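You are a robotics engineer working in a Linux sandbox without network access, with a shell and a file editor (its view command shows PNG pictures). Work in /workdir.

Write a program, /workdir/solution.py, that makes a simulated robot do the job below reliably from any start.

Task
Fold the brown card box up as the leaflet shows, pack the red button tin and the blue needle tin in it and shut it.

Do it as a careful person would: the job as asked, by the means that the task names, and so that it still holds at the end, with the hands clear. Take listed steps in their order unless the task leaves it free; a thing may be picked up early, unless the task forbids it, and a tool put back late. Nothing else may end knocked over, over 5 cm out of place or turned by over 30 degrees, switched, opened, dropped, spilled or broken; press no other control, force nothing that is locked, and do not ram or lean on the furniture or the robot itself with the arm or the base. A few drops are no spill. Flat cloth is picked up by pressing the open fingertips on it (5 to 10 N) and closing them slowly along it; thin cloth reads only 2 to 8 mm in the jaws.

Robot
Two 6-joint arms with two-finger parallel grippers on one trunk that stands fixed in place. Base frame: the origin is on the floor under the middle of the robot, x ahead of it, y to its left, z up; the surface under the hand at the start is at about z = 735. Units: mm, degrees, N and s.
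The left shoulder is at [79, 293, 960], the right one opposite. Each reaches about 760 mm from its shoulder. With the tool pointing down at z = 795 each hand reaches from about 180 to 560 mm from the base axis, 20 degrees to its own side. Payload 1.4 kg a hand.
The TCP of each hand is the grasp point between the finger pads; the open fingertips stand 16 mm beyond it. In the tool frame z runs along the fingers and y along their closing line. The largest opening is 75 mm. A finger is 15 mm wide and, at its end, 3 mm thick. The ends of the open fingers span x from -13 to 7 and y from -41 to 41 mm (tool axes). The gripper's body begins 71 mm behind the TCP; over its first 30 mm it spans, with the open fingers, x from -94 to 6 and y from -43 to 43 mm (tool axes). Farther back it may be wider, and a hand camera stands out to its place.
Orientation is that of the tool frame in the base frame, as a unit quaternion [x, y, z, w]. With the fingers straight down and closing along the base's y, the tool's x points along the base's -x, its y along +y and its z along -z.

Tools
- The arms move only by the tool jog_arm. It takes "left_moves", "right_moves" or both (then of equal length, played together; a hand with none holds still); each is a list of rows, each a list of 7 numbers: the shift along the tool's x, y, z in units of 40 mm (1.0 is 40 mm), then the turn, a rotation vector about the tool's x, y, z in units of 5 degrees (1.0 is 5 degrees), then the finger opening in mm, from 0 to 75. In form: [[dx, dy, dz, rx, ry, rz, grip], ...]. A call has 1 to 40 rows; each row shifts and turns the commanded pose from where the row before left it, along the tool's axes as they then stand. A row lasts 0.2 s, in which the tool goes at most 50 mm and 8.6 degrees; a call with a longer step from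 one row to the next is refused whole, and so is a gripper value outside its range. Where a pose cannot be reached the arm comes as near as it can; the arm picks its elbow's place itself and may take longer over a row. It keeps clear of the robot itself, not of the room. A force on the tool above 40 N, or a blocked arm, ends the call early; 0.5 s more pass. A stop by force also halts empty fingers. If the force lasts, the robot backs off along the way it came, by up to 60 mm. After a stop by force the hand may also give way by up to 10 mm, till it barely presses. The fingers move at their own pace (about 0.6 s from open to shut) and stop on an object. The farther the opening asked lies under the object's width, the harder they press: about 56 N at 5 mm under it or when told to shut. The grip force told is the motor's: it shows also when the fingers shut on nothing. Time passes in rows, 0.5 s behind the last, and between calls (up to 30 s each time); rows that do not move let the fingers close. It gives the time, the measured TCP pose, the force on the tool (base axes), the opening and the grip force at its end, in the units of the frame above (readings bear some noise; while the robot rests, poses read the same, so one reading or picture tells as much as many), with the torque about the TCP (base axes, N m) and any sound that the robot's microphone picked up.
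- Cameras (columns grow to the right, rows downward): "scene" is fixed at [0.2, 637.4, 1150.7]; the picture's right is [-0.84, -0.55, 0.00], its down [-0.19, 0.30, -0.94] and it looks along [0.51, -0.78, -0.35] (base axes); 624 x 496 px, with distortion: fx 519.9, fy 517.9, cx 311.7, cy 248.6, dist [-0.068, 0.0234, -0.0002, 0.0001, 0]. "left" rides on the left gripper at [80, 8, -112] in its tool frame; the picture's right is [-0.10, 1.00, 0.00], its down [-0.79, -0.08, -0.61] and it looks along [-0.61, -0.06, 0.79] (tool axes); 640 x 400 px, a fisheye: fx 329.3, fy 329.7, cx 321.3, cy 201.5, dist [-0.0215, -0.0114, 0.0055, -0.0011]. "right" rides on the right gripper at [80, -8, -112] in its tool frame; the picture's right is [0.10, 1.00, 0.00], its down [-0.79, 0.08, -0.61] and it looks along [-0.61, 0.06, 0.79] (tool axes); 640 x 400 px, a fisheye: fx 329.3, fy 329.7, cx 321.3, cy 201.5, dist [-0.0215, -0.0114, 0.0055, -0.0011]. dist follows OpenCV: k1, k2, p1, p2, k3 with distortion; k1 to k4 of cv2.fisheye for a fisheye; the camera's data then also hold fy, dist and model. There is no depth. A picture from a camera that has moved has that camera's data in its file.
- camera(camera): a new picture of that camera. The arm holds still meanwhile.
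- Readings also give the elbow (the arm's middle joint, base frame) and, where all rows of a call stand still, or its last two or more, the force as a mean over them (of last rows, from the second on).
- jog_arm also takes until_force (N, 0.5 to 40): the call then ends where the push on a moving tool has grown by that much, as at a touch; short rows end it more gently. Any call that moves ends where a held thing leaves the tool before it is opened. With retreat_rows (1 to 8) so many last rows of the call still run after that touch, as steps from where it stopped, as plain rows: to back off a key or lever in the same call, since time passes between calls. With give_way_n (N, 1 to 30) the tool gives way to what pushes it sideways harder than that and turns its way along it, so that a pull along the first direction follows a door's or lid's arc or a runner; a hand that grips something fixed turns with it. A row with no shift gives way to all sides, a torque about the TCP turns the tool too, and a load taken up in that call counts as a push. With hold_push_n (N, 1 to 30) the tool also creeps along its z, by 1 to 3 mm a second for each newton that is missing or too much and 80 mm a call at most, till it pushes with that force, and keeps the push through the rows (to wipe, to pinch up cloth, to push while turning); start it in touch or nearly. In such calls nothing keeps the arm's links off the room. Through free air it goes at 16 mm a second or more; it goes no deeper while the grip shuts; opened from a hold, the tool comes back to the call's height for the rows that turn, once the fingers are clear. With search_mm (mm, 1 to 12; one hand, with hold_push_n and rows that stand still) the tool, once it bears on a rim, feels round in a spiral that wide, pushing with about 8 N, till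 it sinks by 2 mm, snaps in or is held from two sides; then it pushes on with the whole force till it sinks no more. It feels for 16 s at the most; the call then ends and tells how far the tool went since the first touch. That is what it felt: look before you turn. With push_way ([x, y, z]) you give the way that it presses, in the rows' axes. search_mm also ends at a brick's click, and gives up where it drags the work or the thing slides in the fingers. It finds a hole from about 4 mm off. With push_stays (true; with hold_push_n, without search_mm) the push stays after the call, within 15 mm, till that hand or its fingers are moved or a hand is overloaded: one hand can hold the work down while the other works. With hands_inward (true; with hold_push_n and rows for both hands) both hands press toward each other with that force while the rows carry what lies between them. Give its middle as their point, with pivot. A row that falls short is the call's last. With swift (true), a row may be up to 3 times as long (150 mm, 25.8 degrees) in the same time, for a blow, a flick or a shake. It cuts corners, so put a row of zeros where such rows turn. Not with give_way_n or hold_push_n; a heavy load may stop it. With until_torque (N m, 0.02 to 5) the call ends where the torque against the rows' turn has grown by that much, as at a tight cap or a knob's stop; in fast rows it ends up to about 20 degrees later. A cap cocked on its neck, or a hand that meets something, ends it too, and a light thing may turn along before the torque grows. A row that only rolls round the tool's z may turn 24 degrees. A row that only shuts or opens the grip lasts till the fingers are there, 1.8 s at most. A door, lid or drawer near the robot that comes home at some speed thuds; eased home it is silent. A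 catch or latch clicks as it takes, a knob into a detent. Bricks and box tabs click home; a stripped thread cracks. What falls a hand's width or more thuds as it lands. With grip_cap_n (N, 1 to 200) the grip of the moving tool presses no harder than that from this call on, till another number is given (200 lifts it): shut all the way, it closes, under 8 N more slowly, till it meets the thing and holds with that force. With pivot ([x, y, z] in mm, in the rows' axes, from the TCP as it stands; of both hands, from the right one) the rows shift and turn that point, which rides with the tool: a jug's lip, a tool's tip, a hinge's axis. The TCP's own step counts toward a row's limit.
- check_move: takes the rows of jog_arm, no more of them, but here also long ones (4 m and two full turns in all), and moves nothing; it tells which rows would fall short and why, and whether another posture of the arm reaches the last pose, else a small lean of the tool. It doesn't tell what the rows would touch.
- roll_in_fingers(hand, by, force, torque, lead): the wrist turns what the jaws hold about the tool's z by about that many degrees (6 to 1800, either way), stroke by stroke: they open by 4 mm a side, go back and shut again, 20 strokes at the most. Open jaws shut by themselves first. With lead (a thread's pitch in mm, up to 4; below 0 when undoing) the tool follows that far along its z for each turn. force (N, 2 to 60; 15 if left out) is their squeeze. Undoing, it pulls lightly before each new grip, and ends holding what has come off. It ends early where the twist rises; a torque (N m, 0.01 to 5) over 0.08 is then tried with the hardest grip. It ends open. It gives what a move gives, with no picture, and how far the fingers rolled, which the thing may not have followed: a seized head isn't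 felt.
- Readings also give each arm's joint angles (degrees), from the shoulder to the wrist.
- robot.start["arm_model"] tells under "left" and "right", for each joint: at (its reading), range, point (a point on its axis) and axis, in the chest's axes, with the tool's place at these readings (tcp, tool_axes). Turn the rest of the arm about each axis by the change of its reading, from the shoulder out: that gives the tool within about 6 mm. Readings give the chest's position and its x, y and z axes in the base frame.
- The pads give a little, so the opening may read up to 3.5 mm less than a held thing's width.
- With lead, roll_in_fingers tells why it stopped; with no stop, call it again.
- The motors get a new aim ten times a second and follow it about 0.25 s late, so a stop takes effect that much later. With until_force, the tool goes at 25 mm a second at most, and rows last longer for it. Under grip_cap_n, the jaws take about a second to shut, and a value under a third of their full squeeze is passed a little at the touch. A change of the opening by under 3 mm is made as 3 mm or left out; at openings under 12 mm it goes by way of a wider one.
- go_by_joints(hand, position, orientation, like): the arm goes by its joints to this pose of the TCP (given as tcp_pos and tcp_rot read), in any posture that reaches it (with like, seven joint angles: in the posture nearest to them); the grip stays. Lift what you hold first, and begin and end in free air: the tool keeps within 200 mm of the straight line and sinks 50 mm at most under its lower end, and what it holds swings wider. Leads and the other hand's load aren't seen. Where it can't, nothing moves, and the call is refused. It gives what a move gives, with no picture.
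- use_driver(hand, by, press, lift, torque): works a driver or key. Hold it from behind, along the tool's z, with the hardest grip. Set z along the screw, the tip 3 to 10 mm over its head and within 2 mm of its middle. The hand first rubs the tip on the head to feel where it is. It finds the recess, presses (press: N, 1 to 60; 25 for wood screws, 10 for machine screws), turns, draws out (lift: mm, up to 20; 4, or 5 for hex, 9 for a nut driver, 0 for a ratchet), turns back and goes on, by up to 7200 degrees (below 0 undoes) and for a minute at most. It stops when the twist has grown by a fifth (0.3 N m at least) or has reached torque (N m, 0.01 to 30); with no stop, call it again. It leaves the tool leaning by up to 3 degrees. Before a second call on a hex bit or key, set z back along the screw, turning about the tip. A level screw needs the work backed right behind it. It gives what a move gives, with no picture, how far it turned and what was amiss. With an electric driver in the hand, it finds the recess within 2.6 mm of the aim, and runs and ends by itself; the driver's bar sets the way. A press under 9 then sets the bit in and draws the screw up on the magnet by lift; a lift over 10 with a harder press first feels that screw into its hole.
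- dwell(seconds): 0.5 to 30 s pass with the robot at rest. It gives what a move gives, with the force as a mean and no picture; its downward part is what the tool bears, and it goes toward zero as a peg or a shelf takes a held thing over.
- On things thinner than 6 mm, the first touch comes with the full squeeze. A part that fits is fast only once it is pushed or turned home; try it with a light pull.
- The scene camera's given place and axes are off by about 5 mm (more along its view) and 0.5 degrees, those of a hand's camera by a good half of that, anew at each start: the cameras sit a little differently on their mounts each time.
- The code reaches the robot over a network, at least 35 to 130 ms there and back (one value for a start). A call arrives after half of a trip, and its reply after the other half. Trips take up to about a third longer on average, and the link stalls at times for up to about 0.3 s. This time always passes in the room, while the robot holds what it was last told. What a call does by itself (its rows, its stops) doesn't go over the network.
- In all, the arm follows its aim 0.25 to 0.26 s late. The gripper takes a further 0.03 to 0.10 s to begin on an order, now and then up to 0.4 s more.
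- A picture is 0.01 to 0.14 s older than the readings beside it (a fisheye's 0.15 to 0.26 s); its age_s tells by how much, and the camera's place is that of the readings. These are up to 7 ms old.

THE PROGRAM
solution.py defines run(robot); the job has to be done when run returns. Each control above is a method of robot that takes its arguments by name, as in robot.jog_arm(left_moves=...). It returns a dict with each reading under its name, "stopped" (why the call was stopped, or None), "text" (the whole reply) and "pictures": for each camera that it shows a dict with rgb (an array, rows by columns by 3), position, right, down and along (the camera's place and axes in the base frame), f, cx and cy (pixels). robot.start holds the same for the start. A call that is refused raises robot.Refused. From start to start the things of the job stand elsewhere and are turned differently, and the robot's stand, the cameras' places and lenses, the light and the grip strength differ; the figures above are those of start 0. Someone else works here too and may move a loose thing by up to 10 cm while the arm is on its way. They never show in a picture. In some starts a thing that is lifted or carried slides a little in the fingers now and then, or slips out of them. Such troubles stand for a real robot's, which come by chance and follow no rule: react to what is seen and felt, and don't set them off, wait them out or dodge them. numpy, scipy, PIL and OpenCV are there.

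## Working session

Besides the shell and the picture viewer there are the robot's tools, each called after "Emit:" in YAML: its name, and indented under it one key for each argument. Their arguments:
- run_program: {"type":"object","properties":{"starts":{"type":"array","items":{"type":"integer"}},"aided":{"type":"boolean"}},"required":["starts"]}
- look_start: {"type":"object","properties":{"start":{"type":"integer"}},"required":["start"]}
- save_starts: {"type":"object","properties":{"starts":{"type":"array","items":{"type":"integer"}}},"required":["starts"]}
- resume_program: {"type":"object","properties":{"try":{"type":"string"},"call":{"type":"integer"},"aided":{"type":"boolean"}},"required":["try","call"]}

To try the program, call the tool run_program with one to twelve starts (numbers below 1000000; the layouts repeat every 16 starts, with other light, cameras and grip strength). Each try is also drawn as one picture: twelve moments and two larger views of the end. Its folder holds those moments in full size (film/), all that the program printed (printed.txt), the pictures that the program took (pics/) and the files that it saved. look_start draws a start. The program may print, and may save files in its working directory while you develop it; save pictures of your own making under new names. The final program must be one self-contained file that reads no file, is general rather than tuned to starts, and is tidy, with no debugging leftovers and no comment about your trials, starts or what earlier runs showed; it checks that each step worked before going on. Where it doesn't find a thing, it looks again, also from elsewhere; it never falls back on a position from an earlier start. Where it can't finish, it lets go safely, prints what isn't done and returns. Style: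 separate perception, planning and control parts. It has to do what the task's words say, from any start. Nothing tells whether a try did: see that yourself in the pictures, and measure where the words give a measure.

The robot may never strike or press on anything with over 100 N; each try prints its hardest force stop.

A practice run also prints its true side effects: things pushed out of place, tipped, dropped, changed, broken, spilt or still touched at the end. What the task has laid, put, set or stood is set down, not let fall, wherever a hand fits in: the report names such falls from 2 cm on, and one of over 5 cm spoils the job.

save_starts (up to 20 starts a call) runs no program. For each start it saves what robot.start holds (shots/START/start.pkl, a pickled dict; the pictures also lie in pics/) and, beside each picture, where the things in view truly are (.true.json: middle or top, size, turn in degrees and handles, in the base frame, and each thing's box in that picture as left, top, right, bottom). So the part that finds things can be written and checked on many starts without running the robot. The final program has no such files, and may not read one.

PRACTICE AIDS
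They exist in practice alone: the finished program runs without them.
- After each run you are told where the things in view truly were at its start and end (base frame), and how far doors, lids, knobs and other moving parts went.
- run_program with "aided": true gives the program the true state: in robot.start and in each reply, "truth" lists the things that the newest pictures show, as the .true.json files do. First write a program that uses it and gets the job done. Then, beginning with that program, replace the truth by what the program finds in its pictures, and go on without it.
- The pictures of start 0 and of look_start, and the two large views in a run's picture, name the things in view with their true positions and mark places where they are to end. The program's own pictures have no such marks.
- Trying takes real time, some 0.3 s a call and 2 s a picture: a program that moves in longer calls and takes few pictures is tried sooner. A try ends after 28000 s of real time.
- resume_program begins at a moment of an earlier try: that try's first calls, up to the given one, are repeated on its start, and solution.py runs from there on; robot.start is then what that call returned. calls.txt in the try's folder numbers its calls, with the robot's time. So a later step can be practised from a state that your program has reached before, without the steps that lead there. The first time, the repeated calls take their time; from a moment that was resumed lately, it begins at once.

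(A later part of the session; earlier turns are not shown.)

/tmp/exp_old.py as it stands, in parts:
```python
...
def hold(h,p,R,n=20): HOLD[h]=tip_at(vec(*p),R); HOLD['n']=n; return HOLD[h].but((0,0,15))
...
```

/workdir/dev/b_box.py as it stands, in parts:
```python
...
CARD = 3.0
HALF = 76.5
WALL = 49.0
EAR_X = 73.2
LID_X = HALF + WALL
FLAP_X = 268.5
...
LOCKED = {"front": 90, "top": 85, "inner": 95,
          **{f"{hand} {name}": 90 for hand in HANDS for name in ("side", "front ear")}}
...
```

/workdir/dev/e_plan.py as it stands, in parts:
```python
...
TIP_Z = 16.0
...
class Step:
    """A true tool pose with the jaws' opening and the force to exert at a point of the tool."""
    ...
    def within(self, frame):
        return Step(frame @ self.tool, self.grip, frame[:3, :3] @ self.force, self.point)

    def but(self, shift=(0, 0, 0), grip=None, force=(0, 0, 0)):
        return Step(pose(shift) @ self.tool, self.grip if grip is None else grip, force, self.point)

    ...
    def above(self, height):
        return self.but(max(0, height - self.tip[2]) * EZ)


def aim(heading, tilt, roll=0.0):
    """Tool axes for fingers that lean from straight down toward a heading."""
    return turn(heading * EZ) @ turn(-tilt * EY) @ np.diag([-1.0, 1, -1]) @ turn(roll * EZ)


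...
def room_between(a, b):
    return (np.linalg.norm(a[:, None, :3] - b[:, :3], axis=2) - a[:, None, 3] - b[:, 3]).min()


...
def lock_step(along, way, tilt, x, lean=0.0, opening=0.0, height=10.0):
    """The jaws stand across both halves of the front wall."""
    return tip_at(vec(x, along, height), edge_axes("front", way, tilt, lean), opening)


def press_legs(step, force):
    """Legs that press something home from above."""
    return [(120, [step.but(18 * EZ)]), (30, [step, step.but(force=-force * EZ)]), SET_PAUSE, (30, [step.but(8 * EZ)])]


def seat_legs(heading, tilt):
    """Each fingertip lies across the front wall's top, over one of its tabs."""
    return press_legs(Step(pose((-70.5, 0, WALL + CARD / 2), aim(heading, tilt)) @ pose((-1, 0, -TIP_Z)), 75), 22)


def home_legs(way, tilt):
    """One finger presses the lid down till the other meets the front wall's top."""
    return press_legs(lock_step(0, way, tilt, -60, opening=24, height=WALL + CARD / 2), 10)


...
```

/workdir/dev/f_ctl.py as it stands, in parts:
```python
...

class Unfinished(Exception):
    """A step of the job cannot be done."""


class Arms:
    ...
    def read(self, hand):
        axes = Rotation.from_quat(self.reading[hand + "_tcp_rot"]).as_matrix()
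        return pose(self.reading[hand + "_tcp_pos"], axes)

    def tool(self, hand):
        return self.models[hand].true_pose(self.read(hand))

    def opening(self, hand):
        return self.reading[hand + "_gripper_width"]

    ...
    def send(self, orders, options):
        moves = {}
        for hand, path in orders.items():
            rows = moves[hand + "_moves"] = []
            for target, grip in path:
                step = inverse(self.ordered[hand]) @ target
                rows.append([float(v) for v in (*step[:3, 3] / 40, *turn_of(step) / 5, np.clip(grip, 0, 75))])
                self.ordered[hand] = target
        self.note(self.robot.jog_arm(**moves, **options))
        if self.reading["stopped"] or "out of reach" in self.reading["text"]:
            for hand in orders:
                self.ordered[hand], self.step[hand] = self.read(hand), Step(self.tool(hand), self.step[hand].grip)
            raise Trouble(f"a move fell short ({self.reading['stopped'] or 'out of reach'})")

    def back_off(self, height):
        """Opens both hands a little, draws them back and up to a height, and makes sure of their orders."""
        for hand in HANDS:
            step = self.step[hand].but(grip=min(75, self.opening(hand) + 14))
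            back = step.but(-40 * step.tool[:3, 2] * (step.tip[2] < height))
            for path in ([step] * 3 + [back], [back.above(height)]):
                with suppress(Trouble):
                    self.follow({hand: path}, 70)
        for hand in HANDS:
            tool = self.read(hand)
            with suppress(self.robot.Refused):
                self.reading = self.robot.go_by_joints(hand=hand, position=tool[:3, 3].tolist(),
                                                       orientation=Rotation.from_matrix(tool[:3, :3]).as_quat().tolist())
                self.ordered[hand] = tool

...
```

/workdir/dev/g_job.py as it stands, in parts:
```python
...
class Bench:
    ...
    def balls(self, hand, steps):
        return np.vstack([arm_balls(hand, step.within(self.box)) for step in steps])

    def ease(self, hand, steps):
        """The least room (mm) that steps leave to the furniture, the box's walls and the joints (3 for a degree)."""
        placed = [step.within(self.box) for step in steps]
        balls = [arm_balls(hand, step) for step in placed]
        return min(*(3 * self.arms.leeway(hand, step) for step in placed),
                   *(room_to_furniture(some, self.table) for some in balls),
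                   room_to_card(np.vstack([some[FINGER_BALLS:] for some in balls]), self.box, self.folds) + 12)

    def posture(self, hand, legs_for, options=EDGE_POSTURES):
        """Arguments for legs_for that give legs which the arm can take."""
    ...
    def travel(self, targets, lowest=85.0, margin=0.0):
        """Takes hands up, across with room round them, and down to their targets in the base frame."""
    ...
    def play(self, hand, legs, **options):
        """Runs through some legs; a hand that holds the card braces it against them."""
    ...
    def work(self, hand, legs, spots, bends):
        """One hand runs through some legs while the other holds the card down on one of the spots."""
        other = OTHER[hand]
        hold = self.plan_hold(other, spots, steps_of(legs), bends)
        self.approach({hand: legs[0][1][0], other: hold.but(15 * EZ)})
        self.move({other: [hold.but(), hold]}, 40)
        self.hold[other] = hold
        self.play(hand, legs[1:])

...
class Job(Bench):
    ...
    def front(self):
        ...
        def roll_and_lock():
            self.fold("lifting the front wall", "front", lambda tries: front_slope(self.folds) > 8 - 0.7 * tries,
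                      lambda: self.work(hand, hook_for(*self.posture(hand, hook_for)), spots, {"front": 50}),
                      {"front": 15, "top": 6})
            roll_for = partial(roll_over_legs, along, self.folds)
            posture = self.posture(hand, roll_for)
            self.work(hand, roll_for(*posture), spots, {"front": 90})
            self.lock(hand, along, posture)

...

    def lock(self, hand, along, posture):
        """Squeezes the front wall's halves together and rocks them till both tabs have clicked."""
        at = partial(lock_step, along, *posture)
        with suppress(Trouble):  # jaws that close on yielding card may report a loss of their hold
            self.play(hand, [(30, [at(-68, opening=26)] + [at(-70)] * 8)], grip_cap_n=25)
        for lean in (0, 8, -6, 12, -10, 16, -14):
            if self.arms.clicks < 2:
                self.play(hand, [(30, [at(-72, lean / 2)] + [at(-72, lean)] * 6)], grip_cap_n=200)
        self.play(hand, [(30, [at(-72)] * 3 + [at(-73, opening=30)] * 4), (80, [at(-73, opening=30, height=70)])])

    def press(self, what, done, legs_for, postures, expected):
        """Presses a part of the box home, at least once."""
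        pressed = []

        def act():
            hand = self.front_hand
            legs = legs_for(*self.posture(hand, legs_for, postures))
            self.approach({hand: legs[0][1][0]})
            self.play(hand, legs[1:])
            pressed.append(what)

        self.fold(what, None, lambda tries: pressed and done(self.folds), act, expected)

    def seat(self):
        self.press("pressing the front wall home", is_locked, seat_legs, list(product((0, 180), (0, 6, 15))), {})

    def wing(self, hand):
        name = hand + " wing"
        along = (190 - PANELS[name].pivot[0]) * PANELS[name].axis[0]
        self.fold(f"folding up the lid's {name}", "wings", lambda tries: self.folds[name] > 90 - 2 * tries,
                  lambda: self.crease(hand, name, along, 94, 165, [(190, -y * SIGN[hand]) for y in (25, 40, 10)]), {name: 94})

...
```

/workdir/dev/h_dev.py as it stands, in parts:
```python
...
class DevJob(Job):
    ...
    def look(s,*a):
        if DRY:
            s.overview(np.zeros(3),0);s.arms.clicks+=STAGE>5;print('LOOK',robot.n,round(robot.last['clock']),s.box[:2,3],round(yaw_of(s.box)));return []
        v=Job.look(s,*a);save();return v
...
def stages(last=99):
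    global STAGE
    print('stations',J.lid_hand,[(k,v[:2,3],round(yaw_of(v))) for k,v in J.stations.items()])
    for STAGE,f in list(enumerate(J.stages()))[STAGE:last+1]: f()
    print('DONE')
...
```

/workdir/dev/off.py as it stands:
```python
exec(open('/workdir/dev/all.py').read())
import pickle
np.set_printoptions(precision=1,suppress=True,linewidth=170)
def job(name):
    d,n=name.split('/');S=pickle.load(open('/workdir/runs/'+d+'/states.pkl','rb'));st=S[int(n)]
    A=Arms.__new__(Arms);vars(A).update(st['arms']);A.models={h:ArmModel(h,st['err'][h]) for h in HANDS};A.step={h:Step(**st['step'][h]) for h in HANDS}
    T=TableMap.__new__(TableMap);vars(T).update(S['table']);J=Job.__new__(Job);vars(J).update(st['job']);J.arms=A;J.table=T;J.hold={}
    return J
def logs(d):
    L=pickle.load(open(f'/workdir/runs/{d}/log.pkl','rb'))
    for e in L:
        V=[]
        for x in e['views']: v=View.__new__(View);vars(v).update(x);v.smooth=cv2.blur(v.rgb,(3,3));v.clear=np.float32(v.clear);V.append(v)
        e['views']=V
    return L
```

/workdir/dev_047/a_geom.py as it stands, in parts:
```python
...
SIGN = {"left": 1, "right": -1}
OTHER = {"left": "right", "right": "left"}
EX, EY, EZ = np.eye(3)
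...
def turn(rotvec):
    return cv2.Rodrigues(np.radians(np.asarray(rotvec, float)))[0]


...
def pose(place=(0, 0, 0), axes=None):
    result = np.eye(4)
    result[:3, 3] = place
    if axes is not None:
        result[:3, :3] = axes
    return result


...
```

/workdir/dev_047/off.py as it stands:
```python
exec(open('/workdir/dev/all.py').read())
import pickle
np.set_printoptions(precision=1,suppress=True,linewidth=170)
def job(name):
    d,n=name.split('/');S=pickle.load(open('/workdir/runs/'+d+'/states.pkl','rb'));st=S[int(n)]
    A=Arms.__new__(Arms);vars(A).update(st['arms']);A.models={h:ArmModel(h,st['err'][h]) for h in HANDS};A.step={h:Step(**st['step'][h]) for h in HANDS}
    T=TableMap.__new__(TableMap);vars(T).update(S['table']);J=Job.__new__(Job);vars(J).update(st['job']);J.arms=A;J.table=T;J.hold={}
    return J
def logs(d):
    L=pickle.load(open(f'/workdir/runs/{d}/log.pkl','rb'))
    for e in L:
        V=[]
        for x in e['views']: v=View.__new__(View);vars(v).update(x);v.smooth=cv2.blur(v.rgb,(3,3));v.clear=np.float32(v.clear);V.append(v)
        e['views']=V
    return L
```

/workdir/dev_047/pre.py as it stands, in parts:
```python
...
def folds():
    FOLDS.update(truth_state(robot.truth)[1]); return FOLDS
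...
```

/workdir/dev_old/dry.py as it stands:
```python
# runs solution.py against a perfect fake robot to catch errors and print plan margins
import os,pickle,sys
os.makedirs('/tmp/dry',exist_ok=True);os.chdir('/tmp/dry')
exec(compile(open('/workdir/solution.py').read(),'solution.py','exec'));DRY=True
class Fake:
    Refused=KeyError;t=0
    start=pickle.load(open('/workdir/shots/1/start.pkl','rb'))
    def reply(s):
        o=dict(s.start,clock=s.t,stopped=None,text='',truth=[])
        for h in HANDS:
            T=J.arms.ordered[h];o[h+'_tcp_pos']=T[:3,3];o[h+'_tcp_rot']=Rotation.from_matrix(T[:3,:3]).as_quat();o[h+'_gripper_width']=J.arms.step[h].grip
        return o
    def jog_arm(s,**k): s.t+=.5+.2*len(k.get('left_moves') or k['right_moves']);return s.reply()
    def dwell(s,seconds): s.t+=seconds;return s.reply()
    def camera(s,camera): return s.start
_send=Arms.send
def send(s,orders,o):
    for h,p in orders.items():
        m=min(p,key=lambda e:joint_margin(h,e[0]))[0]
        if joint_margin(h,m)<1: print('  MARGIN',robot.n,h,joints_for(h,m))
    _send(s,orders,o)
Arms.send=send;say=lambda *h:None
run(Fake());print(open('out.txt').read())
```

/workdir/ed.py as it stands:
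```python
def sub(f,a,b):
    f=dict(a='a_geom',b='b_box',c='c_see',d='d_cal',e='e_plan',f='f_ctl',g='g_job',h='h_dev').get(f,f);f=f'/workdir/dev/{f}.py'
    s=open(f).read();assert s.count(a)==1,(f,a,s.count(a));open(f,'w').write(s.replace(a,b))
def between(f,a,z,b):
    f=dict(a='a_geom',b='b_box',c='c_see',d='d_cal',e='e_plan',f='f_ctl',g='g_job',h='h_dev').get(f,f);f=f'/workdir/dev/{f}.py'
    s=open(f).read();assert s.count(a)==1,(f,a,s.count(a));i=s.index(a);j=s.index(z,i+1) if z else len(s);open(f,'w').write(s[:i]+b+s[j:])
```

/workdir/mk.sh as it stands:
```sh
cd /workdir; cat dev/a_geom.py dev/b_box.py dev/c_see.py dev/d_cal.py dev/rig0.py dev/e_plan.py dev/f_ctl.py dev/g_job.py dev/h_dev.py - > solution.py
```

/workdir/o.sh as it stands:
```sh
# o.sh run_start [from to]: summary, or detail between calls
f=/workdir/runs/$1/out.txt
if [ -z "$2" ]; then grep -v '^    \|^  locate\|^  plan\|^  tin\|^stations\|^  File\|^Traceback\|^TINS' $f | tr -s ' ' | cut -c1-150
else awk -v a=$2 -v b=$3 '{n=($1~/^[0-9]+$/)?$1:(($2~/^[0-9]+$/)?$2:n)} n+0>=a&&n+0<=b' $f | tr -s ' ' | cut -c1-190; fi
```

Emit:
run_program:
  starts: [3,4,9,11]
  aided: true

```text
start 3: the program ran to its end; ended at 733 s after 378 calls; force stops 0; side effects: none; picture: runs/048_start3/film.png
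truly, at the start (base frame, mm): brown card box middle [453.0, -28.0, 736.0], turned -121.0 degrees; red button tin middle [614.0, 155.0, 744.0], turned -143.0 degrees; brown card box inside top [454.0, -29.0, 738.0], turned -121.0 degrees; blue needle tin middle [301.0, -177.0, 744.0], turned -105.0 degrees; brown card box right front ear middle [313.0, -61.0, 736.0], turned to -0.0 degrees (shut 90.0, open 0.0); brown card box right side middle [401.0, -114.0, 736.0], turned to -0.0 degrees (shut 90.0, open 0.0); brown card box front wall middle [366.0, 25.0, 736.0], turned to -0.0 degrees (shut 90.0, open 0.0); brown card box wall top middle [342.0, 39.0, 736.0], turned to -0.0 degrees (shut 90.0, open 0.0); brown card box inner wall middle [318.0, 53.0, 736.0], turned to 0.0 degrees (shut 90.0, open 0.0); brown card box right back ear middle [487.0, -166.0, 736.0], turned to 0.0 degrees (shut 90.0, open 0.0); brown card box back wall middle [539.0, -80.0, 736.0], turned to -0.0 degrees (shut 90.0, open 0.0); brown card box left front ear middle [417.0, 112.0, 736.0], turned to -0.0 degrees (shut 90.0, open 0.0); brown card box left side middle [505.0, 59.0, 736.0], turned to -0.0 degrees (shut 90.0, open 0.0); brown card box right lid wing middle [578.0, -209.0, 736.0], turned to 0.0 degrees (shut 90.0, open 0.0); brown card box left back ear middle [591.0, 7.0, 736.0], turned to 0.0 degrees (shut 90.0, open 0.0); brown card box lid middle [622.0, -129.0, 736.0], turned to 0.0 degrees (shut 90.0, open 0.0)
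truly, at the end (base frame, mm): brown card box middle [467.0, -10.0, 737.0], turned -142.0 degrees; red button tin middle [553.0, 291.0, 744.0], turned -53.0 degrees; brown card box inside top [468.0, -11.0, 738.0], turned -142.0 degrees; blue needle tin middle [258.0, -262.0, 744.0], turned -105.0 degrees; brown card box wall top middle [401.0, 75.0, 779.0], turned to 29.1 degrees (shut 90.0, open 0.0); brown card box inner wall middle [415.0, 58.0, 790.0], turned to 79.1 degrees (shut 90.0, open 0.0); brown card box right side middle [406.0, -56.0, 761.0], turned to 90.5 degrees (shut 90.0, open 0.0); brown card box front wall middle [411.0, 63.0, 756.0], turned to 51.8 degrees (shut 90.0, open 0.0); brown card box right back ear middle [476.0, -104.0, 761.0], turned to 75.2 degrees (shut 90.0, open 0.0); brown card box left front ear middle [459.0, 78.0, 761.0], turned to 87.0 degrees (shut 90.0, open 0.0); brown card box right front ear middle [384.0, 20.0, 761.0], turned to 87.8 degrees (shut 90.0, open 0.0); brown card box back wall middle [529.0, -90.0, 737.0], turned to 0.0 degrees (shut 90.0, open 0.0); brown card box left side middle [528.0, 37.0, 761.0], turned to 89.5 degrees (shut 90.0, open 0.0); brown card box right lid wing middle [517.0, -224.0, 737.0], turned to 0.1 degrees (shut 90.0, open 0.0); brown card box left back ear middle [555.0, -43.0, 761.0], turned to 75.9 degrees (shut 90.0, open 0.0); brown card box lid middle [587.0, -166.0, 737.0], turned to -0.0 degrees (shut 90.0, open 0.0)
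truly, parts that move: brown card box right front ear turns from 90 (shut) to 0 (open) degrees: -0 at the start, -76.9 to 133.1 on the way, 87.8 at the end; brown card box right side turns from 90 (shut) to 0 (open) degrees: -0 at the start, -0 to 160.4 on the way, 90.5 at the end; brown card box front wall turns from 90 (shut) to 0 (open) degrees: -0 at the start, -0 to 90.7 on the way, 51.8 at the end; brown card box wall top turns from 90 (shut) to 0 (open) degrees: -0 at the start, -2.4 to 74.9 on the way, 29.1 at the end; brown card box inner wall turns from 90 (shut) to 0 (open) degrees: 0 at the start, -1.2 to 137 on the way, 79.1 at the end; brown card box right back ear turns from 90 (shut) to 0 (open) degrees: 0 at the start, -76.9 to 133.7 on the way, 75.2 at the end; brown card box back wall turns from 90 (shut) to 0 (open) degrees: -0 at the start, -1.2 to 10.9 on the way, 0 at the end; brown card box left front ear turns from 90 (shut) to 0 (open) degrees: -0 at the start, -49.5 to 129.6 on the way, 87 at the end

start 4: the program ran to its end; ended at 952 s after 498 calls; force stops 0; side effects: none; picture: runs/048_start4/film.png
truly, at the start (base frame, mm): brown card box middle [455.0, -79.0, 736.0], turned -103.0 degrees; red button tin middle [413.0, 127.0, 744.0], turned -103.0 degrees; brown card box inside top [456.0, -80.0, 738.0], turned -103.0 degrees; blue needle tin middle [439.0, -339.0, 744.0], turned -79.0 degrees; small orange t-shirt middle [601.0, 468.0, 766.0], its own corners (two of the hem, then the upper outer ends) [[569.0, 457.0, 744.0], [595.0, 450.0, 736.0], [659.0, 382.0, 736.0], [574.0, 568.0, 737.0]], the middle of its top edge [645.0, 485.0, 737.0], 21% lying open; small folded t-shirt middle [408.0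, 727.0, 766.0], turned -89.0 degrees; small folded t-shirt middle [407.0, 730.0, 745.0], turned -91.0 degrees; brown card box right front ear middle [331.0, -154.0, 736.0], turned to -0.0 degrees (shut 90.0, open 0.0)
truly, at the end (base frame, mm): brown card box middle [417.0, 52.0, 736.0], turned -160.0 degrees; brown card box wall top middle [392.0, 121.0, 786.0], turned to 88.3 degrees (shut 90.0, open 0.0); brown card box lid flap middle [395.0, 113.0, 765.0], turned to 87.0 degrees (shut 90.0, open 0.0); brown card box front wall middle [391.0, 124.0, 761.0], turned to 89.4 degrees (shut 90.0, open 0.0); brown card box inner wall middle [393.0, 117.0, 762.0], turned to 90.9 degrees (shut 90.0, open 0.0); brown card box lid middle [419.0, 45.0, 785.0], turned to 92.7 degrees (shut 90.0, open 0.0); brown card box right back ear middle [395.0, -34.0, 761.0], turned to 90.1 degrees (shut 90.0, open 0.0); brown card box right lid wing middle [350.0, 24.0, 767.0], turned to 88.8 degrees (shut 90.0, open 0.0); brown card box back wall middle [443.0, -21.0, 761.0], turned to 87.5 degrees (shut 90.0, open 0.0); brown card box right side middle [345.0, 26.0, 761.0], turned to 89.8 degrees (shut 90.0, open 0.0); brown card box left side middle [489.0, 78.0, 761.0], turned to 89.3 degrees (shut 90.0, open 0.0); small orange t-shirt middle [601.0, 468.0, 766.0], its own corners (two of the hem, then the upper outer ends) [[569.0, 457.0, 744.0], [595.0, 450.0, 736.0], [659.0, 382.0, 736.0], [574.0, 568.0, 737.0]], the middle of its top edge [645.0, 485.0, 737.0], 21% lying open
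truly, parts that move: brown card box right front ear turns from 90 (shut) to 0 (open) degrees: -0 at the start, -75.7 to 130.6 on the way, 89.6 at the end; brown card box right side turns from 90 (shut) to 0 (open) degrees: -0 at the start, -0 to 160 on the way, 89.8 at the end; brown card box front wall turns from 90 (shut) to 0 (open) degrees: -0 at the start, -0 to 90.5 on the way, 89.4 at the end; brown card box wall top turns from 90 (shut) to 0 (open) degrees: -0 at the start, -0 to 94.5 on the way, 88.3 at the end; brown card box inner wall turns from 90 (shut) to 0 (open) degrees: 0 at the start, -1.4 to 112.8 on the way, 90.9 at the end; brown card box right back ear turns from 90 (shut) to 0 (open) degrees: 0 at the start, -75.6 to 163.6 on the way, 90.1 at the end; brown card box left front ear turns from 90 (shut) to 0 (open) degrees: -0 at the start, -70.5 to 130.3 on the way, 89.6 at the end; brown card box back wall turns from 90 (shut) to 0 (open) degrees: -0 at the start, -0.8 to 90.7 on the way, 87.5 at the end

start 9: the program ran to its end; ended at 1018 s after 527 calls; force stops 0; side effects: none; picture: runs/048_start9/film.png
truly, at the start (base frame, mm): brown card box middle [343.0, -89.0, 736.0], turned -82.0 degrees; red button tin middle [312.0, 124.0, 744.0], turned -109.0 degrees; brown card box inside top [344.0, -89.0, 738.0], turned -82.0 degrees; blue needle tin middle [298.0, -319.0, 744.0], turned -74.0 degrees; brown card box left front ear middle [227.0, -3.0, 736.0], turned to -0.0 degrees (shut 90.0, open 0.0); brown card box left side middle [329.0, 11.0, 736.0], turned to -0.0 degrees (shut 90.0, open 0.0); brown card box front wall middle [242.0, -103.0, 736.0], turned to -0.0 degrees (shut 90.0, open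 0.0); brown card box wall top middle [215.0, -107.0, 736.0], turned to -0.0 degrees (shut 90.0, open 0.0); brown card box inner wall middle [187.0, -110.0, 736.0], turned to 0.0 degrees (shut 90.0, open 0.0); brown card box left back ear middle [428.0, 25.0, 736.0], turned to 0.0 degrees (shut 90.0, open 0.0); brown card box back wall middle [443.0, -75.0, 736.0], turned to -0.0 degrees (shut 90.0, open 0.0); brown card box right side middle [356.0, -189.0, 736.0], turned to -0.0 degrees (shut 90.0, open 0.0); brown card box right front ear middle [255.0, -203.0, 736.0], turned to -0.0 degrees (shut 90.0, open 0.0); brown card box right back ear middle [456.0, -175.0, 736.0], turned to 0.0 degrees (shut 90.0, open 0.0); brown card box left lid wing middle [529.0, 28.0, 736.0], turned to 0.0 degrees (shut 90.0, open 0.0); brown card box lid middle [538.0, -62.0, 736.0], turned to 0.0 degrees (shut 90.0, open 0.0)
truly, at the end (base frame, mm): brown card box middle [405.0, 56.0, 736.0], turned -159.0 degrees; brown card box wall top middle [378.0, 125.0, 786.0], turned to 86.4 degrees (shut 90.0, open 0.0); brown card box lid flap middle [381.0, 117.0, 765.0], turned to 87.0 degrees (shut 90.0, open 0.0); brown card box front wall middle [377.0, 128.0, 761.0], turned to 89.4 degrees (shut 90.0, open 0.0); brown card box inner wall middle [379.0, 121.0, 762.0], turned to 92.8 degrees (shut 90.0, open 0.0); brown card box right back ear middle [386.0, -30.0, 761.0], turned to 89.6 degrees (shut 90.0, open 0.0); brown card box lid middle [407.0, 50.0, 785.0], turned to 92.7 degrees (shut 90.0, open 0.0); brown card box back wall middle [433.0, -16.0, 761.0], turned to 87.4 degrees (shut 90.0, open 0.0); brown card box right lid wing middle [339.0, 26.0, 767.0], turned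 to 88.4 degrees (shut 90.0, open 0.0); brown card box right side middle [334.0, 28.0, 761.0], turned to 90.0 degrees (shut 90.0, open 0.0); brown card box left side middle [476.0, 85.0, 761.0], turned to 89.3 degrees (shut 90.0, open 0.0); small orange t-shirt middle [501.0, 468.0, 766.0], its own corners (two of the hem, then the upper outer ends) [[469.0, 457.0, 744.0], [495.0, 450.0, 736.0], [559.0, 382.0, 736.0], [474.0, 568.0, 737.0]], the middle of its top edge [545.0, 485.0, 737.0], 21% lying open; card box leaflet middle [768.0, -95.0, 868.0], turned -96.0 degrees
truly, parts that move: brown card box left front ear turns from 90 (shut) to 0 (open) degrees: -0 at the start, -75.4 to 130.2 on the way, 89.6 at the end; brown card box left side turns from 90 (shut) to 0 (open) degrees: -0 at the start, -0 to 159.9 on the way, 89.3 at the end; brown card box front wall turns from 90 (shut) to 0 (open) degrees: -0 at the start, -0 to 90.5 on the way, 89.4 at the end; brown card box wall top turns from 90 (shut) to 0 (open) degrees: -0 at the start, -0 to 92.3 on the way, 86.4 at the end; brown card box inner wall turns from 90 (shut) to 0 (open) degrees: 0 at the start, 0 to 111.5 on the way, 92.8 at the end; brown card box left back ear turns from 90 (shut) to 0 (open) degrees: 0 at the start, -75.3 to 163.6 on the way, 89.4 at the end; brown card box back wall turns from 90 (shut) to 0 (open) degrees: -0 at the start, -0.4 to 90.6 on the way, 87.4 at the end; brown card box right side turns from 90 (shut) to 0 (open) degrees: -0 at the start, -0 to 159.8 on the way, 90 at the end

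start 11: the program ran to its end; ended at 1005 s after 522 calls; force stops 0; side effects: none; picture: runs/048_start11/film.png
truly, at the start (base frame, mm): brown card box middle [392.0, -56.0, 736.0], turned -57.0 degrees; red button tin middle [370.0, 209.0, 744.0], turned -119.0 degrees; brown card box inside top [393.0, -55.0, 738.0], turned -57.0 degrees; blue needle tin middle [372.0, -290.0, 744.0], turned -107.0 degrees; brown card box left side middle [337.0, 29.0, 736.0], turned to -0.0 degrees (shut 90.0, open 0.0); brown card box left back ear middle [422.0, 83.0, 736.0], turned to 0.0 degrees (shut 90.0, open 0.0); brown card box right front ear middle [360.0, -196.0, 736.0], turned to -0.0 degrees (shut 90.0, open 0.0); brown card box left front ear middle [251.0, -26.0, 736.0], turned to -0.0 degrees (shut 90.0, open 0.0); brown card box wall top middle [283.0, -126.0, 736.0], turned to -0.0 degrees (shut 90.0, open 0.0); brown card box front wall middle [307.0, -111.0, 736.0], turned to -0.0 degrees (shut 90.0, open 0.0); brown card box inner wall middle [260.0, -141.0, 736.0], turned to 0.0 degrees (shut 90.0, open 0.0); brown card box right side middle [447.0, -141.0, 736.0], turned to -0.0 degrees (shut 90.0, open 0.0); brown card box back wall middle [477.0, -1.0, 736.0], turned to -0.0 degrees (shut 90.0, open 0.0); brown card box left lid wing middle [512.0, 129.0, 736.0], turned to 0.0 degrees (shut 90.0, open 0.0); brown card box lid middle [558.0, 51.0, 736.0], turned to 0.0 degrees (shut 90.0, open 0.0); brown card box right back ear middle [531.0, -86.0, 736.0], turned to 0.0 degrees (shut 90.0, open 0.0)
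truly, at the end (base frame, mm): brown card box middle [410.0, 53.0, 736.0], turned -160.0 degrees; brown card box wall top middle [385.0, 122.0, 786.0], turned to 87.2 degrees (shut 90.0, open 0.0); brown card box lid flap middle [388.0, 114.0, 765.0], turned to 87.1 degrees (shut 90.0, open 0.0); brown card box front wall middle [384.0, 125.0, 761.0], turned to 89.4 degrees (shut 90.0, open 0.0); brown card box inner wall middle [386.0, 119.0, 762.0], turned to 92.0 degrees (shut 90.0, open 0.0); brown card box right back ear middle [389.0, -33.0, 761.0], turned to 89.7 degrees (shut 90.0, open 0.0); brown card box lid middle [413.0, 46.0, 785.0], turned to 92.6 degrees (shut 90.0, open 0.0); brown card box back wall middle [437.0, -20.0, 761.0], turned to 87.5 degrees (shut 90.0, open 0.0); brown card box right lid wing middle [344.0, 24.0, 767.0], turned to 88.2 degrees (shut 90.0, open 0.0); brown card box right side middle [338.0, 27.0, 761.0], turned to 89.6 degrees (shut 90.0, open 0.0); brown card box left side middle [482.0, 80.0, 761.0], turned to 89.2 degrees (shut 90.0, open 0.0); small orange t-shirt middle [551.0, 518.0, 766.0], its own corners (two of the hem, then the upper outer ends) [[519.0, 507.0, 744.0], [545.0, 500.0, 736.0], [609.0, 432.0, 736.0], [524.0, 618.0, 737.0]], the middle of its top edge [595.0, 535.0, 737.0], 21% lying open
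truly, parts that move: brown card box left side turns from 90 (shut) to 0 (open) degrees: -0 at the start, -0 to 160.5 on the way, 89.2 at the end; brown card box left back ear turns from 90 (shut) to 0 (open) degrees: 0 at the start, -77.4 to 161.9 on the way, 92.8 at the end; brown card box right front ear turns from 90 (shut) to 0 (open) degrees: -0 at the start, -68.6 to 131.8 on the way, 89.6 at the end; brown card box left front ear turns from 90 (shut) to 0 (open) degrees: -0 at the start, -77.5 to 131.2 on the way, 89.6 at the end; brown card box wall top turns from 90 (shut) to 0 (open) degrees: -0 at the start, -0.1 to 89.1 on the way, 87.2 at the end; brown card box front wall turns from 90 (shut) to 0 (open) degrees: -0 at the start, -0 to 90.6 on the way, 89.4 at the end; brown card box inner wall turns from 90 (shut) to 0 (open) degrees: 0 at the start, 0 to 110.4 on the way, 92 at the end; brown card box right side turns from 90 (shut) to 0 (open) degrees: -0 at the start, -0 to 157.8 on the way, 89.6 at the end
```

```bash
cd /workdir; python3 dev/dry.py 12 | tail -4 | head -2; sh o.sh 048_start3 | sed 's/LOOK //' | tail -16 | cut -c1-130; n=$(grep -m1 'LOOK.*front=' runs/048_start3/out.txt | cut -d' ' -f2); sh o.sh 048_start3 $((n-10)) $((n+50)) | grep -v locate | cut -c1-140; for s in 048_start4 048_start9 048_start11 047_start0 047_start5 047_start7 047_start8; do awk '/LOOK.*front=/{f=$0} /^    .*front=(8|9)[0-9]/&&!d{d=1;c=3;print f} c&&c--' runs/$s/out.txt | tr -s ' ' | sed 's/<[^>]*>//' | cut -c1-130; done
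```

```text
TypeError: survey() takes 1 positional argument but 2 were given

233 t412 [452 -18 y-55]<449 -21 y-55> q0.78 front=4/5 top=0/-2
248 t439 [452 -19 y-55]<449 -21 y-55> q0.77 front=15/16 top=1/0
271 t485 [455 -17 y-55]<452 -20 y-55> q0.81 front=52/52 top=81/40 inner=30/72 ls=90/88 lfe=76/86 rfe=79/86
294 t539 [460 -12 y-55]<457 -15 y-55> q0.79 front=53/52 top=80/40 inner=32/72 lfe=76/87 rfe=79/88
!! 302 ['stopped in row 10 (left hand): the held thing left the tool; the commanded pose is now the measured one']
locking the front wall: a move fell short (stopped in row 10 (left hand): the held thing left the tool; the commanded pose is now 
313 t581 [462 -13 y-55]<459 -17 y-55> q0.78 front=53/52 top=68/30 inner=34/72 lfe=80/87 rfe=81/88
336 t632 [467 -10 y-54]<463 -13 y-54> q0.69 front=53/52 top=65/34 inner=40/74 lfe=80/87 rfe=81/88
!! 344 ['stopped in row 10 (left hand): the held thing left the tool; the commanded pose is now the measured one']
locking the front wall: a move fell short (stopped in row 10 (left hand): the held thing left the tool; the commanded pose is now 
!! 346 ['stopped in row 3 (left hand): the held thing left the tool; the commanded pose is now the measured one']
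355 t677 [465 -13 y-53]<462 -15 y-53> q0.73 front=51/52 top=64/24 inner=33/74 lfe=80/87 rfe=81/86
378 t733 [470 -7 y-52]<467 -10 y-52> q0.71 front=51/52 top=73/29 inner=33/79 lfe=80/87 rfe=81/88
<run_path>.Unfinished: locking the front wall

real 1052 cpu 143
 224 r [50.5 -4.6 -1.8] e[ 0.5 -4.6 -1.8] F[-1 0 18] <449 -21 736 y-55 t0>
 225 l [-183.9 39.3 -1.1] e[-0.2 -0.7 0.9] F[-2 -1 7] 
 226 l [-180.5 37.5 -0.8] e[-2.5 -2.5 1.2] F[-4 1 10] 
 227 l [-124.8 43.3 79.5] e[17.9 3.3 2.2] F[-4 -1 0] front=5 ls=85
 228 l [-151.8 40.4 89.9] e[ 2.1 0.4 -0.8] F[ 4 2 -2] 
LOOK 233 t412 [452 -18 y-55]<449 -21 y-55> q0.78 front=4/5 top=0/-2
 tin 233 blue [ 270. -238.] y122 fit 0.32 ([258.0, -262.0, 744.0], -105.0, 0)
 tin 233 red [554. 294.] y-10 fit 0.99 ([553.0, 291.0, 744.0], -53.0, 0)
 plan l ease 62 z[ 0.2 0.3 -1. ]; hold [50. 0.] ease 41 apart 43 card 14 fing 19 z[-0.3 0.3 -0.9]
 239 r [49. -4.5 -1.5] e[-1. -4.5 -1.5] F[ 0 1 18] 
 240 l [-184.2 38.8 -1.3] e[-0.5 -1.2 0.7] F[-2 -2 6] 
 241 l [-176.6 37.6 -1. ] e[ 1.4 -2.4 1. ] F[-10 -3 7] 
 242 l [-130.7 40.1 78.7] e[12. 0.1 1.4] F[-7 -3 0] front=44 inner=11 lfe=78 ls=82 rfe=80 rs=83 top=12
 243 l [-152.7 40.1 89.9] e[ 1.2 0.1 -0.7] F[5 2 0] front=16 inner=0 lfe=75 rfe=77 top=0
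LOOK 248 t439 [452 -19 y-55]<449 -21 y-55> q0.77 front=15/16 top=1/0
 tin 248 blue [ 270. -241.] y120 fit 0.31 ([258.0, -262.0, 744.0], -105.0, 0)
 tin 248 red [556. 297.] y14 fit 0.98 ([553.0, 291.0, 744.0], -53.0, 0)
 plan l ease 57 z[ 0.5 0.3 -0.8]; hold [50. 0.] ease 28 apart 50 card -1 fing 7 z[-0.4 0.4 -0.8]
 254 r [51.7 -3.3 -2.7] e[ 1.7 -3.3 -2.7] F[ 1 3 18] 
 255 l [-72.5 40.6 88.3] e[4.6 0.6 3.9] F[-4 -2 1] front=87 inner=6 lfe=89 ls=79 rfe=89 top=7
 256 l [-47.3 40.7 23.7] e[-2.9 0.7 2.5] F[-2 0 6] inner=90 ls=85 rs=85 top=48
 257 l [-72.7 39.5 13.4] e[-2.7 -0.5 3.4] F[-4 -2 7] w8.8/19.6N front=90 inner=119 ls=88 rs=88 top=60
 258 l [-72.9 39.6 13.6] e[-0.9 -0.4 3.6] F[5 1 8] w8.3/53.6N 
 259 l [-71.7 40.9 13.5] e[0.3 0.9 3.5] F[8 3 9] w11.7/54.3N <449 -21 737 y-55 t0> top=56
 260 l [-72.7 39.4 15.8] e[-0.7 -0.6 5.8] F[-10 -1 8] w9.2/53.8N <449 -21 738 y-56 t1> inner=116 top=64
 261 l [-70.9 42. 13.4] e[1.1 2. 3.4] F[ 7 2 10] w14.2/54.5N <449 -21 737 y-55 t0> inner=122 rbe=76 top=49
 262 l [-73. 40.3 19. ] e[-1. 0.3 9. ] F[-11 -1 14] w10.4/53.9N <450 -21 741 y-56 t3> back=3 inner=112 top=68
 263 l [-71.4 42.8 13.2] e[0.6 2.8 3.2] F[ 8 1 10] w16.0/54.3N <450 -19 737 y-55 t1> back=-1 inner=123 rbe=74 top=45
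 264 l [-74.3 41.5 21.3] e[-2.3 1.5 11.3] F[-10 0 16] w12.6/54.1N <452 -20 742 y-55 t4> back=4 inner=105 top=75
 265 l [-69.3 41.2 10.1] e[3.7 1.2 0.1] F[4 1 1] <452 -20 736 y-55 t0> back=0 front=89 top=57
 266 l [-75. 40.1 66.2] e[-2. 0.1 -3.8] F[ 1 0 -2] front=52 inner=72 lfe=86 rfe=86 top=40
LOOK 271 t485 [455 -17 y-55]<452 -20 y-55> q0.81 front=52/52 top=81/40 inner=30/72 ls=90/88 lfe=76/86 rfe=79/86
 tin 271 blue [ 274. -238.] y120 fit 0.23 ([258.0, -262.0, 744.0], -105.0, 0)
 tin 271 red [555. 294.] y-10 fit 1.08 ([553.0, 291.0, 744.0], -53.0, 0)
 plan l ease 54 z[ 0.6 0.3 -0.8]; hold [50. 0.] ease 31 apart 34 card 6 fing 8 z[-0.5 0.2 -0.8]
 277 r [51.6 -4.8 -1.7] e[ 1.6 -4.8 -1.7] F[ 0 -3 19] 
 278 l [-85. 39.2 36.9] e[-6.9 -0.8 -3.1] F[-6 -1 1] front=76 lfe=88 rfe=88
 279 l [-51. 38. 18.7] e[-6.6 -2. -2.5] F[ 2 -1 0] front=87 inner=107 ls=92 rs=92
 280 l [-73.7 38.6 8.9] e[-3.7 -1.4 -1.1] F[-5 -2 0] w8.5/34.1N front=90 inner=118 lfe=90 top=61
 281 l [-74.2 39.3 8.7] e[-2.2 -0.7 -1.3] F[3 1 2] w8.5/33.7N rfe=90
 282 l [-75.1 39.2 8.9] e[-3.1 -0.8 -1.1] F[10 4 2] w11.5/50.7N <452 -18 737 y-54 t0> inner=120 top=56
 283 l [-74. 38.9 14.5] e[-2. -1.1 4.5] F[-9 -1 7] w8.8/54.3N <454 -18 740 y-55 t3> back=3 inner=116 top=64
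LOOK 226 t418 [435 3 y-56] q0.82 front=14/15 top=4/4
 233 l [-71. 41.1 87.1] e[6.2 1.1 2.7] F[-5 -2 1] front=88 inner=6 lfe=89 ls=80 rfe=89 rs=81 top=12
 234 l [-49.4 42. 21.2] e[-5. 2. -0.] F[2 0 3] inner=46 ls=90 rs=90 top=94
 235 l [-70.1 40.7 14.1] e[-0.1 0.7 4.1] F[-1 0 9] w17.7/22.8N front=90 inner=88 top=78
LOOK 255 t478 [413 2 y-55] q0.82 front=13/14 top=3/3 rs=84/84
 262 l [-71.9 39.5 86.5] e[ 5.2 -0.5 2.1] F[-4 -1 2] front=88 inner=6 lfe=89 ls=81 rfe=89 rs=81 top=10
 263 l [-47.3 40.8 21.1] e[-2.9 0.8 -0.2] F[3 2 2] inner=47 ls=90 rs=90 top=92
 264 l [-68.6 39.5 13.6] e[ 1.4 -0.5 3.6] F[-5 -3 8] w18.8/21.1N front=90 inner=83 top=81
LOOK 248 t459 [432 3 y-55] q0.79 front=15/16 top=1/1 ls=86/84 rs=84/83
 255 l [-73.7 40.8 88. ] e[3.5 0.8 3.6] F[-5 -2 0] front=88 inner=6 lfe=89 ls=81 rfe=89 rs=81 top=8
 256 l [-48.9 41.6 20.6] e[-4.5 1.6 -0.6] F[-1 -1 1] inner=53 ls=90 rs=90 top=87
 257 l [-69.2 41.7 13.6] e[0.8 1.7 3.6] F[-1 0 9] w21.3/21.6N front=90 inner=71 top=89
LOOK 237 t399 [432 2 y-55] q0.81 front=7/9 top=0/-1
 244 l [-70.7 41.8 88.9] e[6.5 1.8 4.5] F[-5 -2 2]  front=87 inner=6 lfe=89 ls=80 rfe=89 rs=82 top=8
 245 l [-46.2 41.8 22.8] e[-1.7 1.8 1.6] F[3 1 4] w41.3/1.6N inner=52 ls=90 rs=90 top=87
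 246 l [-66.1 41. 15.1] e[3.9 1. 5.1] F[-6 -3 8] w19.5/20.2N front=89 inner=75
LOOK 281 t528 [433 2 y-55] q0.81 front=14/15 top=4/2
 288 l [-72.5 40.9 87.5] e[4.6 0.9 3.1] F[-6 -3 1] front=88 inner=6 lfe=89 ls=81 rfe=89 rs=82 top=9
 289 l [-48.5 41.6 21.2] e[-4.1 1.6 -0.1] F[2 2 3] w43.0/0.8N inner=51 ls=90 rs=90 top=89
 290 l [-67.7 41.3 13.9] e[2.3 1.3 3.9] F[-1 -1 10] w20.3/22.3N front=90 inner=76 top=86
LOOK 252 t430 [429 4 y-55] q0.83 front=16/17 top=2/1
 259 l [-73.1 41.9 88.6] e[4. 1.9 4.2] F[-5 -2 1]  front=88 inner=6 lfe=89 ls=79 rfe=89 rs=81 top=8
 260 l [-45.5 42.6 22.4] e[-1. 2.6 1.2] F[-1 -1 4] front=86 inner=58 ls=90 rs=90 top=79
 261 l [-67.4 40.9 13.5] e[2.6 0.9 3.5] F[-2 0 8] w19.5/22.2N front=90 inner=78 top=84
LOOK 228 t391 [432 3 y-55] q0.84 front=14/14 top=4/2
 235 l [-71.8 41.6 88. ] e[5.3 1.6 3.6] F[-5 -1 0] front=88 inner=6 lfe=89 ls=82 rfe=89 rs=82 top=9
 236 l [-47.5 42.5 22.4] e[-3.1 2.5 1.1] F[2 0 3] inner=55 ls=90 rs=90 top=82
 237 l [-68.2 42. 14.4] e[1.8 2. 4.4] F[-3 -1 9] w19.9/22.2N front=90 inner=71 top=89
```

```bash
cd /workdir && sed -i 's/def survey(\([a-zA-Z]*\))/def survey(\1,_)/' dev/dry.py && cat > /tmp/a.py <<'E'
exec(open('/workdir/dev/off.py').read())
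for r in ('048_start3/258','048_start9/264'):
  J=job(r);J.folds.update(LOCKED)
  for t in (15,0,-10,-20):
    p=lock_step(40,1,t,-72,opening=10);R=[]
    for along,head,tilt in product((-45,-58),(0,180),(15,25,35,45)):
        s=Step(pose((-70.5,along,50.5),turn(tilt*EX)@aim(head,0))@pose((-1,0,-16)),0,(0,0,-25))
        R.append((round(J.ease('right',[s,s.but(18*EZ),s.above(85)])),round(room_between(J.balls('right',[s,s.above(85)]),J.balls('left',[p]))),along,head,tilt))
    print(t,round(J.ease('left',[p])),p.tool[:3,2],sorted(R,key=lambda x:-min(x[:2]))[:4])
E
python3 /tmp/a.py
```

```text
15 53 [ 0.   0.3 -1. ] [(72, -13, -45, 0, 25), (70, -13, -45, 0, 35), (66, -13, -45, 0, 45), (72, -14, -45, 0, 15)]
0 50 [ 0.  0. -1.] [(62, 18, -58, 0, 45), (48, 11, -58, 180, 45), (72, 9, -58, 0, 35), (66, 7, -45, 0, 45)]
-10 43 [-0.  -0.2 -1. ] [(62, 33, -58, 0, 45), (48, 27, -58, 180, 45), (72, 23, -58, 0, 35), (66, 22, -45, 0, 45)]
-20 36 [-0.  -0.3 -0.9] [(62, 59, -58, 0, 45), (72, 50, -58, 0, 35), (66, 48, -45, 0, 45), (48, 56, -58, 180, 45)]
15 53 [ 0.   0.3 -1. ] [(55, -13, -45, 0, 25), (47, -13, -45, 0, 35), (33, -13, -45, 0, 45), (56, -14, -45, 0, 15)]
0 50 [ 0.  0. -1.] [(22, 18, -58, 0, 45), (11, 11, -58, 180, 45), (36, 9, -58, 0, 35), (33, 7, -45, 0, 45)]
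-10 43 [-0.  -0.2 -1. ] [(36, 23, -58, 0, 35), (33, 22, -45, 0, 45), (22, 33, -58, 0, 45), (38, 17, -58, 180, 35)]
-20 40 [-0.  -0.3 -0.9] [(47, 38, -45, 0, 35), (38, 45, -58, 180, 35), (53, 36, -58, 0, 25), (36, 50, -58, 0, 35)]
```

```bash
cd /workdir && python3 - <<'E'
exec(open('/workdir/ed.py').read())
between('e','def seat_legs(','def home_legs','''def seat_legs(along, opening, heading, sway):
    """The fingertips lie across the front wall's top and press its tabs down into their slots."""
    place = pose((-70.5, along, WALL + CARD / 2), turn(sway * EX) @ aim(heading, 0))
    return press_legs(Step(place @ pose((-1, 0, -TIP_Z)), opening), 24)


''')
sub('f','''class Unfinished(''','''class LostHold(Trouble):
    """What the jaws held has left them, or has given way."""


class Unfinished(''')
between('f','''        if self.reading["stopped"] or''','''    def back_off''','''        why = self.reading["stopped"] or ("out of reach" in self.reading["text"] and "out of reach")
        if why:
            for hand in orders:
                self.ordered[hand], self.step[hand] = self.read(hand), Step(self.tool(hand), self.step[hand].grip)
            raise (LostHold if "left the tool" in why else Trouble)(f"a move fell short ({why})")

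''')
sub('g','self.lock(hand, along, posture)','self.lock(hand, along, *posture)')
between('g','    def lock(','    def press(','''    def lock(self, hand, along, way, tilt):
        """Squeezes the front wall's halves together and rocks them; if the tabs do not click, the other hand helps."""
        def squeeze(steps, force):
            with suppress(LostHold):
                self.play(hand, [(30, steps)], grip_cap_n=force)

        at = partial(lock_step, along, way, tilt)
        squeeze([at(-68, opening=26)] + [at(-70)] * 8, 25)
        for rocking in ((0, 8, -6), (12, -10), (15, -10)):
            for lean in rocking:
                if self.arms.clicks < TABS:
                    squeeze([at(-72, lean / 2)] + [at(-72, lean)] * 6, 200)
            if self.arms.opening(hand) < 11:
                break
        squeeze([at(-72, height=14)] * 3, 6)
        if self.arms.clicks < TABS:
            other, s = OTHER[hand], SIGN[hand]
            at = partial(lock_step, along, way, -20 * way * s)
            squeeze([at(-72, height=15)] * 2, 6)
            legs = seat_legs(*self.posture(other, seat_legs, [(-55 * s, 0, heading, 27 * s) for heading in (0, 180)]))
            self.travel({other: legs[0][1][0].within(self.frames[other])})
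            self.play(other, legs[1:])
        squeeze([at(-72, height=14)] + [at(-73, opening=30, height=14)] * 4, 25)
        self.play(hand, [(80, [at(-73, opening=30, height=70)])])

''')
between('g','''        self.press("pressing the front wall home"''','    def wing','''        postures = [(0, 75 * (not sway), heading, sway) for sway in (0, 20, -20) for heading in (0, 180)]
        self.press("pressing the front wall home", is_locked, seat_legs, postures, {})

''')
sub('g','''        self.hold[other] = hold
        self.play(hand, legs[1:])''','''        self.hold[other] = hold
        self.play(hand, legs[1:], grip_cap_n=25)''')
sub('b','WALL = 49.0\n','WALL = 49.0\nTABS = 2\n')
E
sh mk.sh <<'E'
RESUME='048_start3/256'
def main():
    J.lock('left',40,1,15);J.look([{"front": 90, "top": 85, "inner": 95}, {"front": 50, "top": 53, "inner": 32}]);stages(7)
E
```

```text
(no output)
```

Emit:
resume_program:
  try: "048_start3"
  call: 256
  aided: true

```text
start 3: the program ran to its end; ended at 913 s after 195 calls; force stops 0; side effects: none; picture: runs/049_start3/film.png
truly, at the start (base frame, mm): brown card box middle [453.0, -28.0, 736.0], turned -121.0 degrees; red button tin middle [614.0, 155.0, 744.0], turned -143.0 degrees; brown card box inside top [454.0, -29.0, 738.0], turned -121.0 degrees; blue needle tin middle [301.0, -177.0, 744.0], turned -105.0 degrees; brown card box right front ear middle [313.0, -61.0, 736.0], turned to -0.0 degrees (shut 90.0, open 0.0); brown card box right side middle [401.0, -114.0, 736.0], turned to -0.0 degrees (shut 90.0, open 0.0); brown card box front wall middle [366.0, 25.0, 736.0], turned to -0.0 degrees (shut 90.0, open 0.0); brown card box wall top middle [342.0, 39.0, 736.0], turned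 to -0.0 degrees (shut 90.0, open 0.0); brown card box inner wall middle [318.0, 53.0, 736.0], turned to 0.0 degrees (shut 90.0, open 0.0); brown card box right back ear middle [487.0, -166.0, 736.0], turned to 0.0 degrees (shut 90.0, open 0.0); brown card box back wall middle [539.0, -80.0, 736.0], turned to -0.0 degrees (shut 90.0, open 0.0); brown card box left front ear middle [417.0, 112.0, 736.0], turned to -0.0 degrees (shut 90.0, open 0.0); brown card box left side middle [505.0, 59.0, 736.0], turned to -0.0 degrees (shut 90.0, open 0.0); brown card box right lid wing middle [578.0, -209.0, 736.0], turned to 0.0 degrees (shut 90.0, open 0.0); brown card box left back ear middle [591.0, 7.0, 736.0], turned to 0.0 degrees (shut 90.0, open 0.0); brown card box lid middle [622.0, -129.0, 736.0], turned to 0.0 degrees (shut 90.0, open 0.0)
truly, at the end (base frame, mm): brown card box middle [478.0, -74.0, 738.0], turned -162.0 degrees; red button tin middle [553.0, 291.0, 744.0], turned -53.0 degrees; brown card box inside top [479.0, -76.0, 739.0], turned -162.0 degrees; blue needle tin middle [258.0, -262.0, 744.0], turned -105.0 degrees; brown card box inner wall middle [443.0, 33.0, 808.0], turned to 6.5 degrees (shut 90.0, open 0.0); brown card box right side middle [397.0, -101.0, 761.0], turned to 67.2 degrees (shut 90.0, open 0.0); brown card box right back ear middle [445.0, -169.0, 769.0], turned to 76.0 degrees (shut 90.0, open 0.0); brown card box wall top middle [445.0, 28.0, 782.0], turned to 19.5 degrees (shut 90.0, open 0.0); brown card box right front ear middle [397.0, -17.0, 773.0], turned to 76.3 degrees (shut 90.0, open 0.0); brown card box front wall middle [450.0, 13.0, 759.0], turned to 51.9 degrees (shut 90.0, open 0.0); brown card box left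 front ear middle [508.0, 20.0, 771.0], turned to 75.1 degrees (shut 90.0, open 0.0); brown card box back wall middle [510.0, -170.0, 737.0], turned to 2.4 degrees (shut 90.0, open 0.0); brown card box right lid wing middle [454.0, -293.0, 738.0], turned to 0.7 degrees (shut 90.0, open 0.0); brown card box left back ear middle [559.0, -132.0, 768.0], turned to 75.1 degrees (shut 90.0, open 0.0); brown card box left side middle [558.0, -48.0, 761.0], turned to 72.2 degrees (shut 90.0, open 0.0); brown card box lid middle [540.0, -261.0, 738.0], turned to -1.6 degrees (shut 90.0, open 0.0)
truly, parts that move: brown card box right front ear turns from 90 (shut) to 0 (open) degrees: -0 at the start, -76.9 to 133.1 on the way, 76.3 at the end; brown card box right side turns from 90 (shut) to 0 (open) degrees: -0 at the start, -0 to 160.4 on the way, 67.2 at the end; brown card box front wall turns from 90 (shut) to 0 (open) degrees: -0 at the start, -0 to 92 on the way, 51.9 at the end; brown card box wall top turns from 90 (shut) to 0 (open) degrees: -0 at the start, -1.5 to 71.1 on the way, 19.5 at the end; brown card box inner wall turns from 90 (shut) to 0 (open) degrees: 0 at the start, -29.4 to 119.6 on the way, 6.5 at the end; brown card box right back ear turns from 90 (shut) to 0 (open) degrees: 0 at the start, -76.9 to 133.7 on the way, 76 at the end; brown card box back wall turns from 90 (shut) to 0 (open) degrees: -0 at the start, -2.2 to 20 on the way, 2.4 at the end; brown card box left front ear turns from 90 (shut) to 0 (open) degrees: -0 at the start, -49.5 to 129.6 on the way, 75.1 at the end
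```

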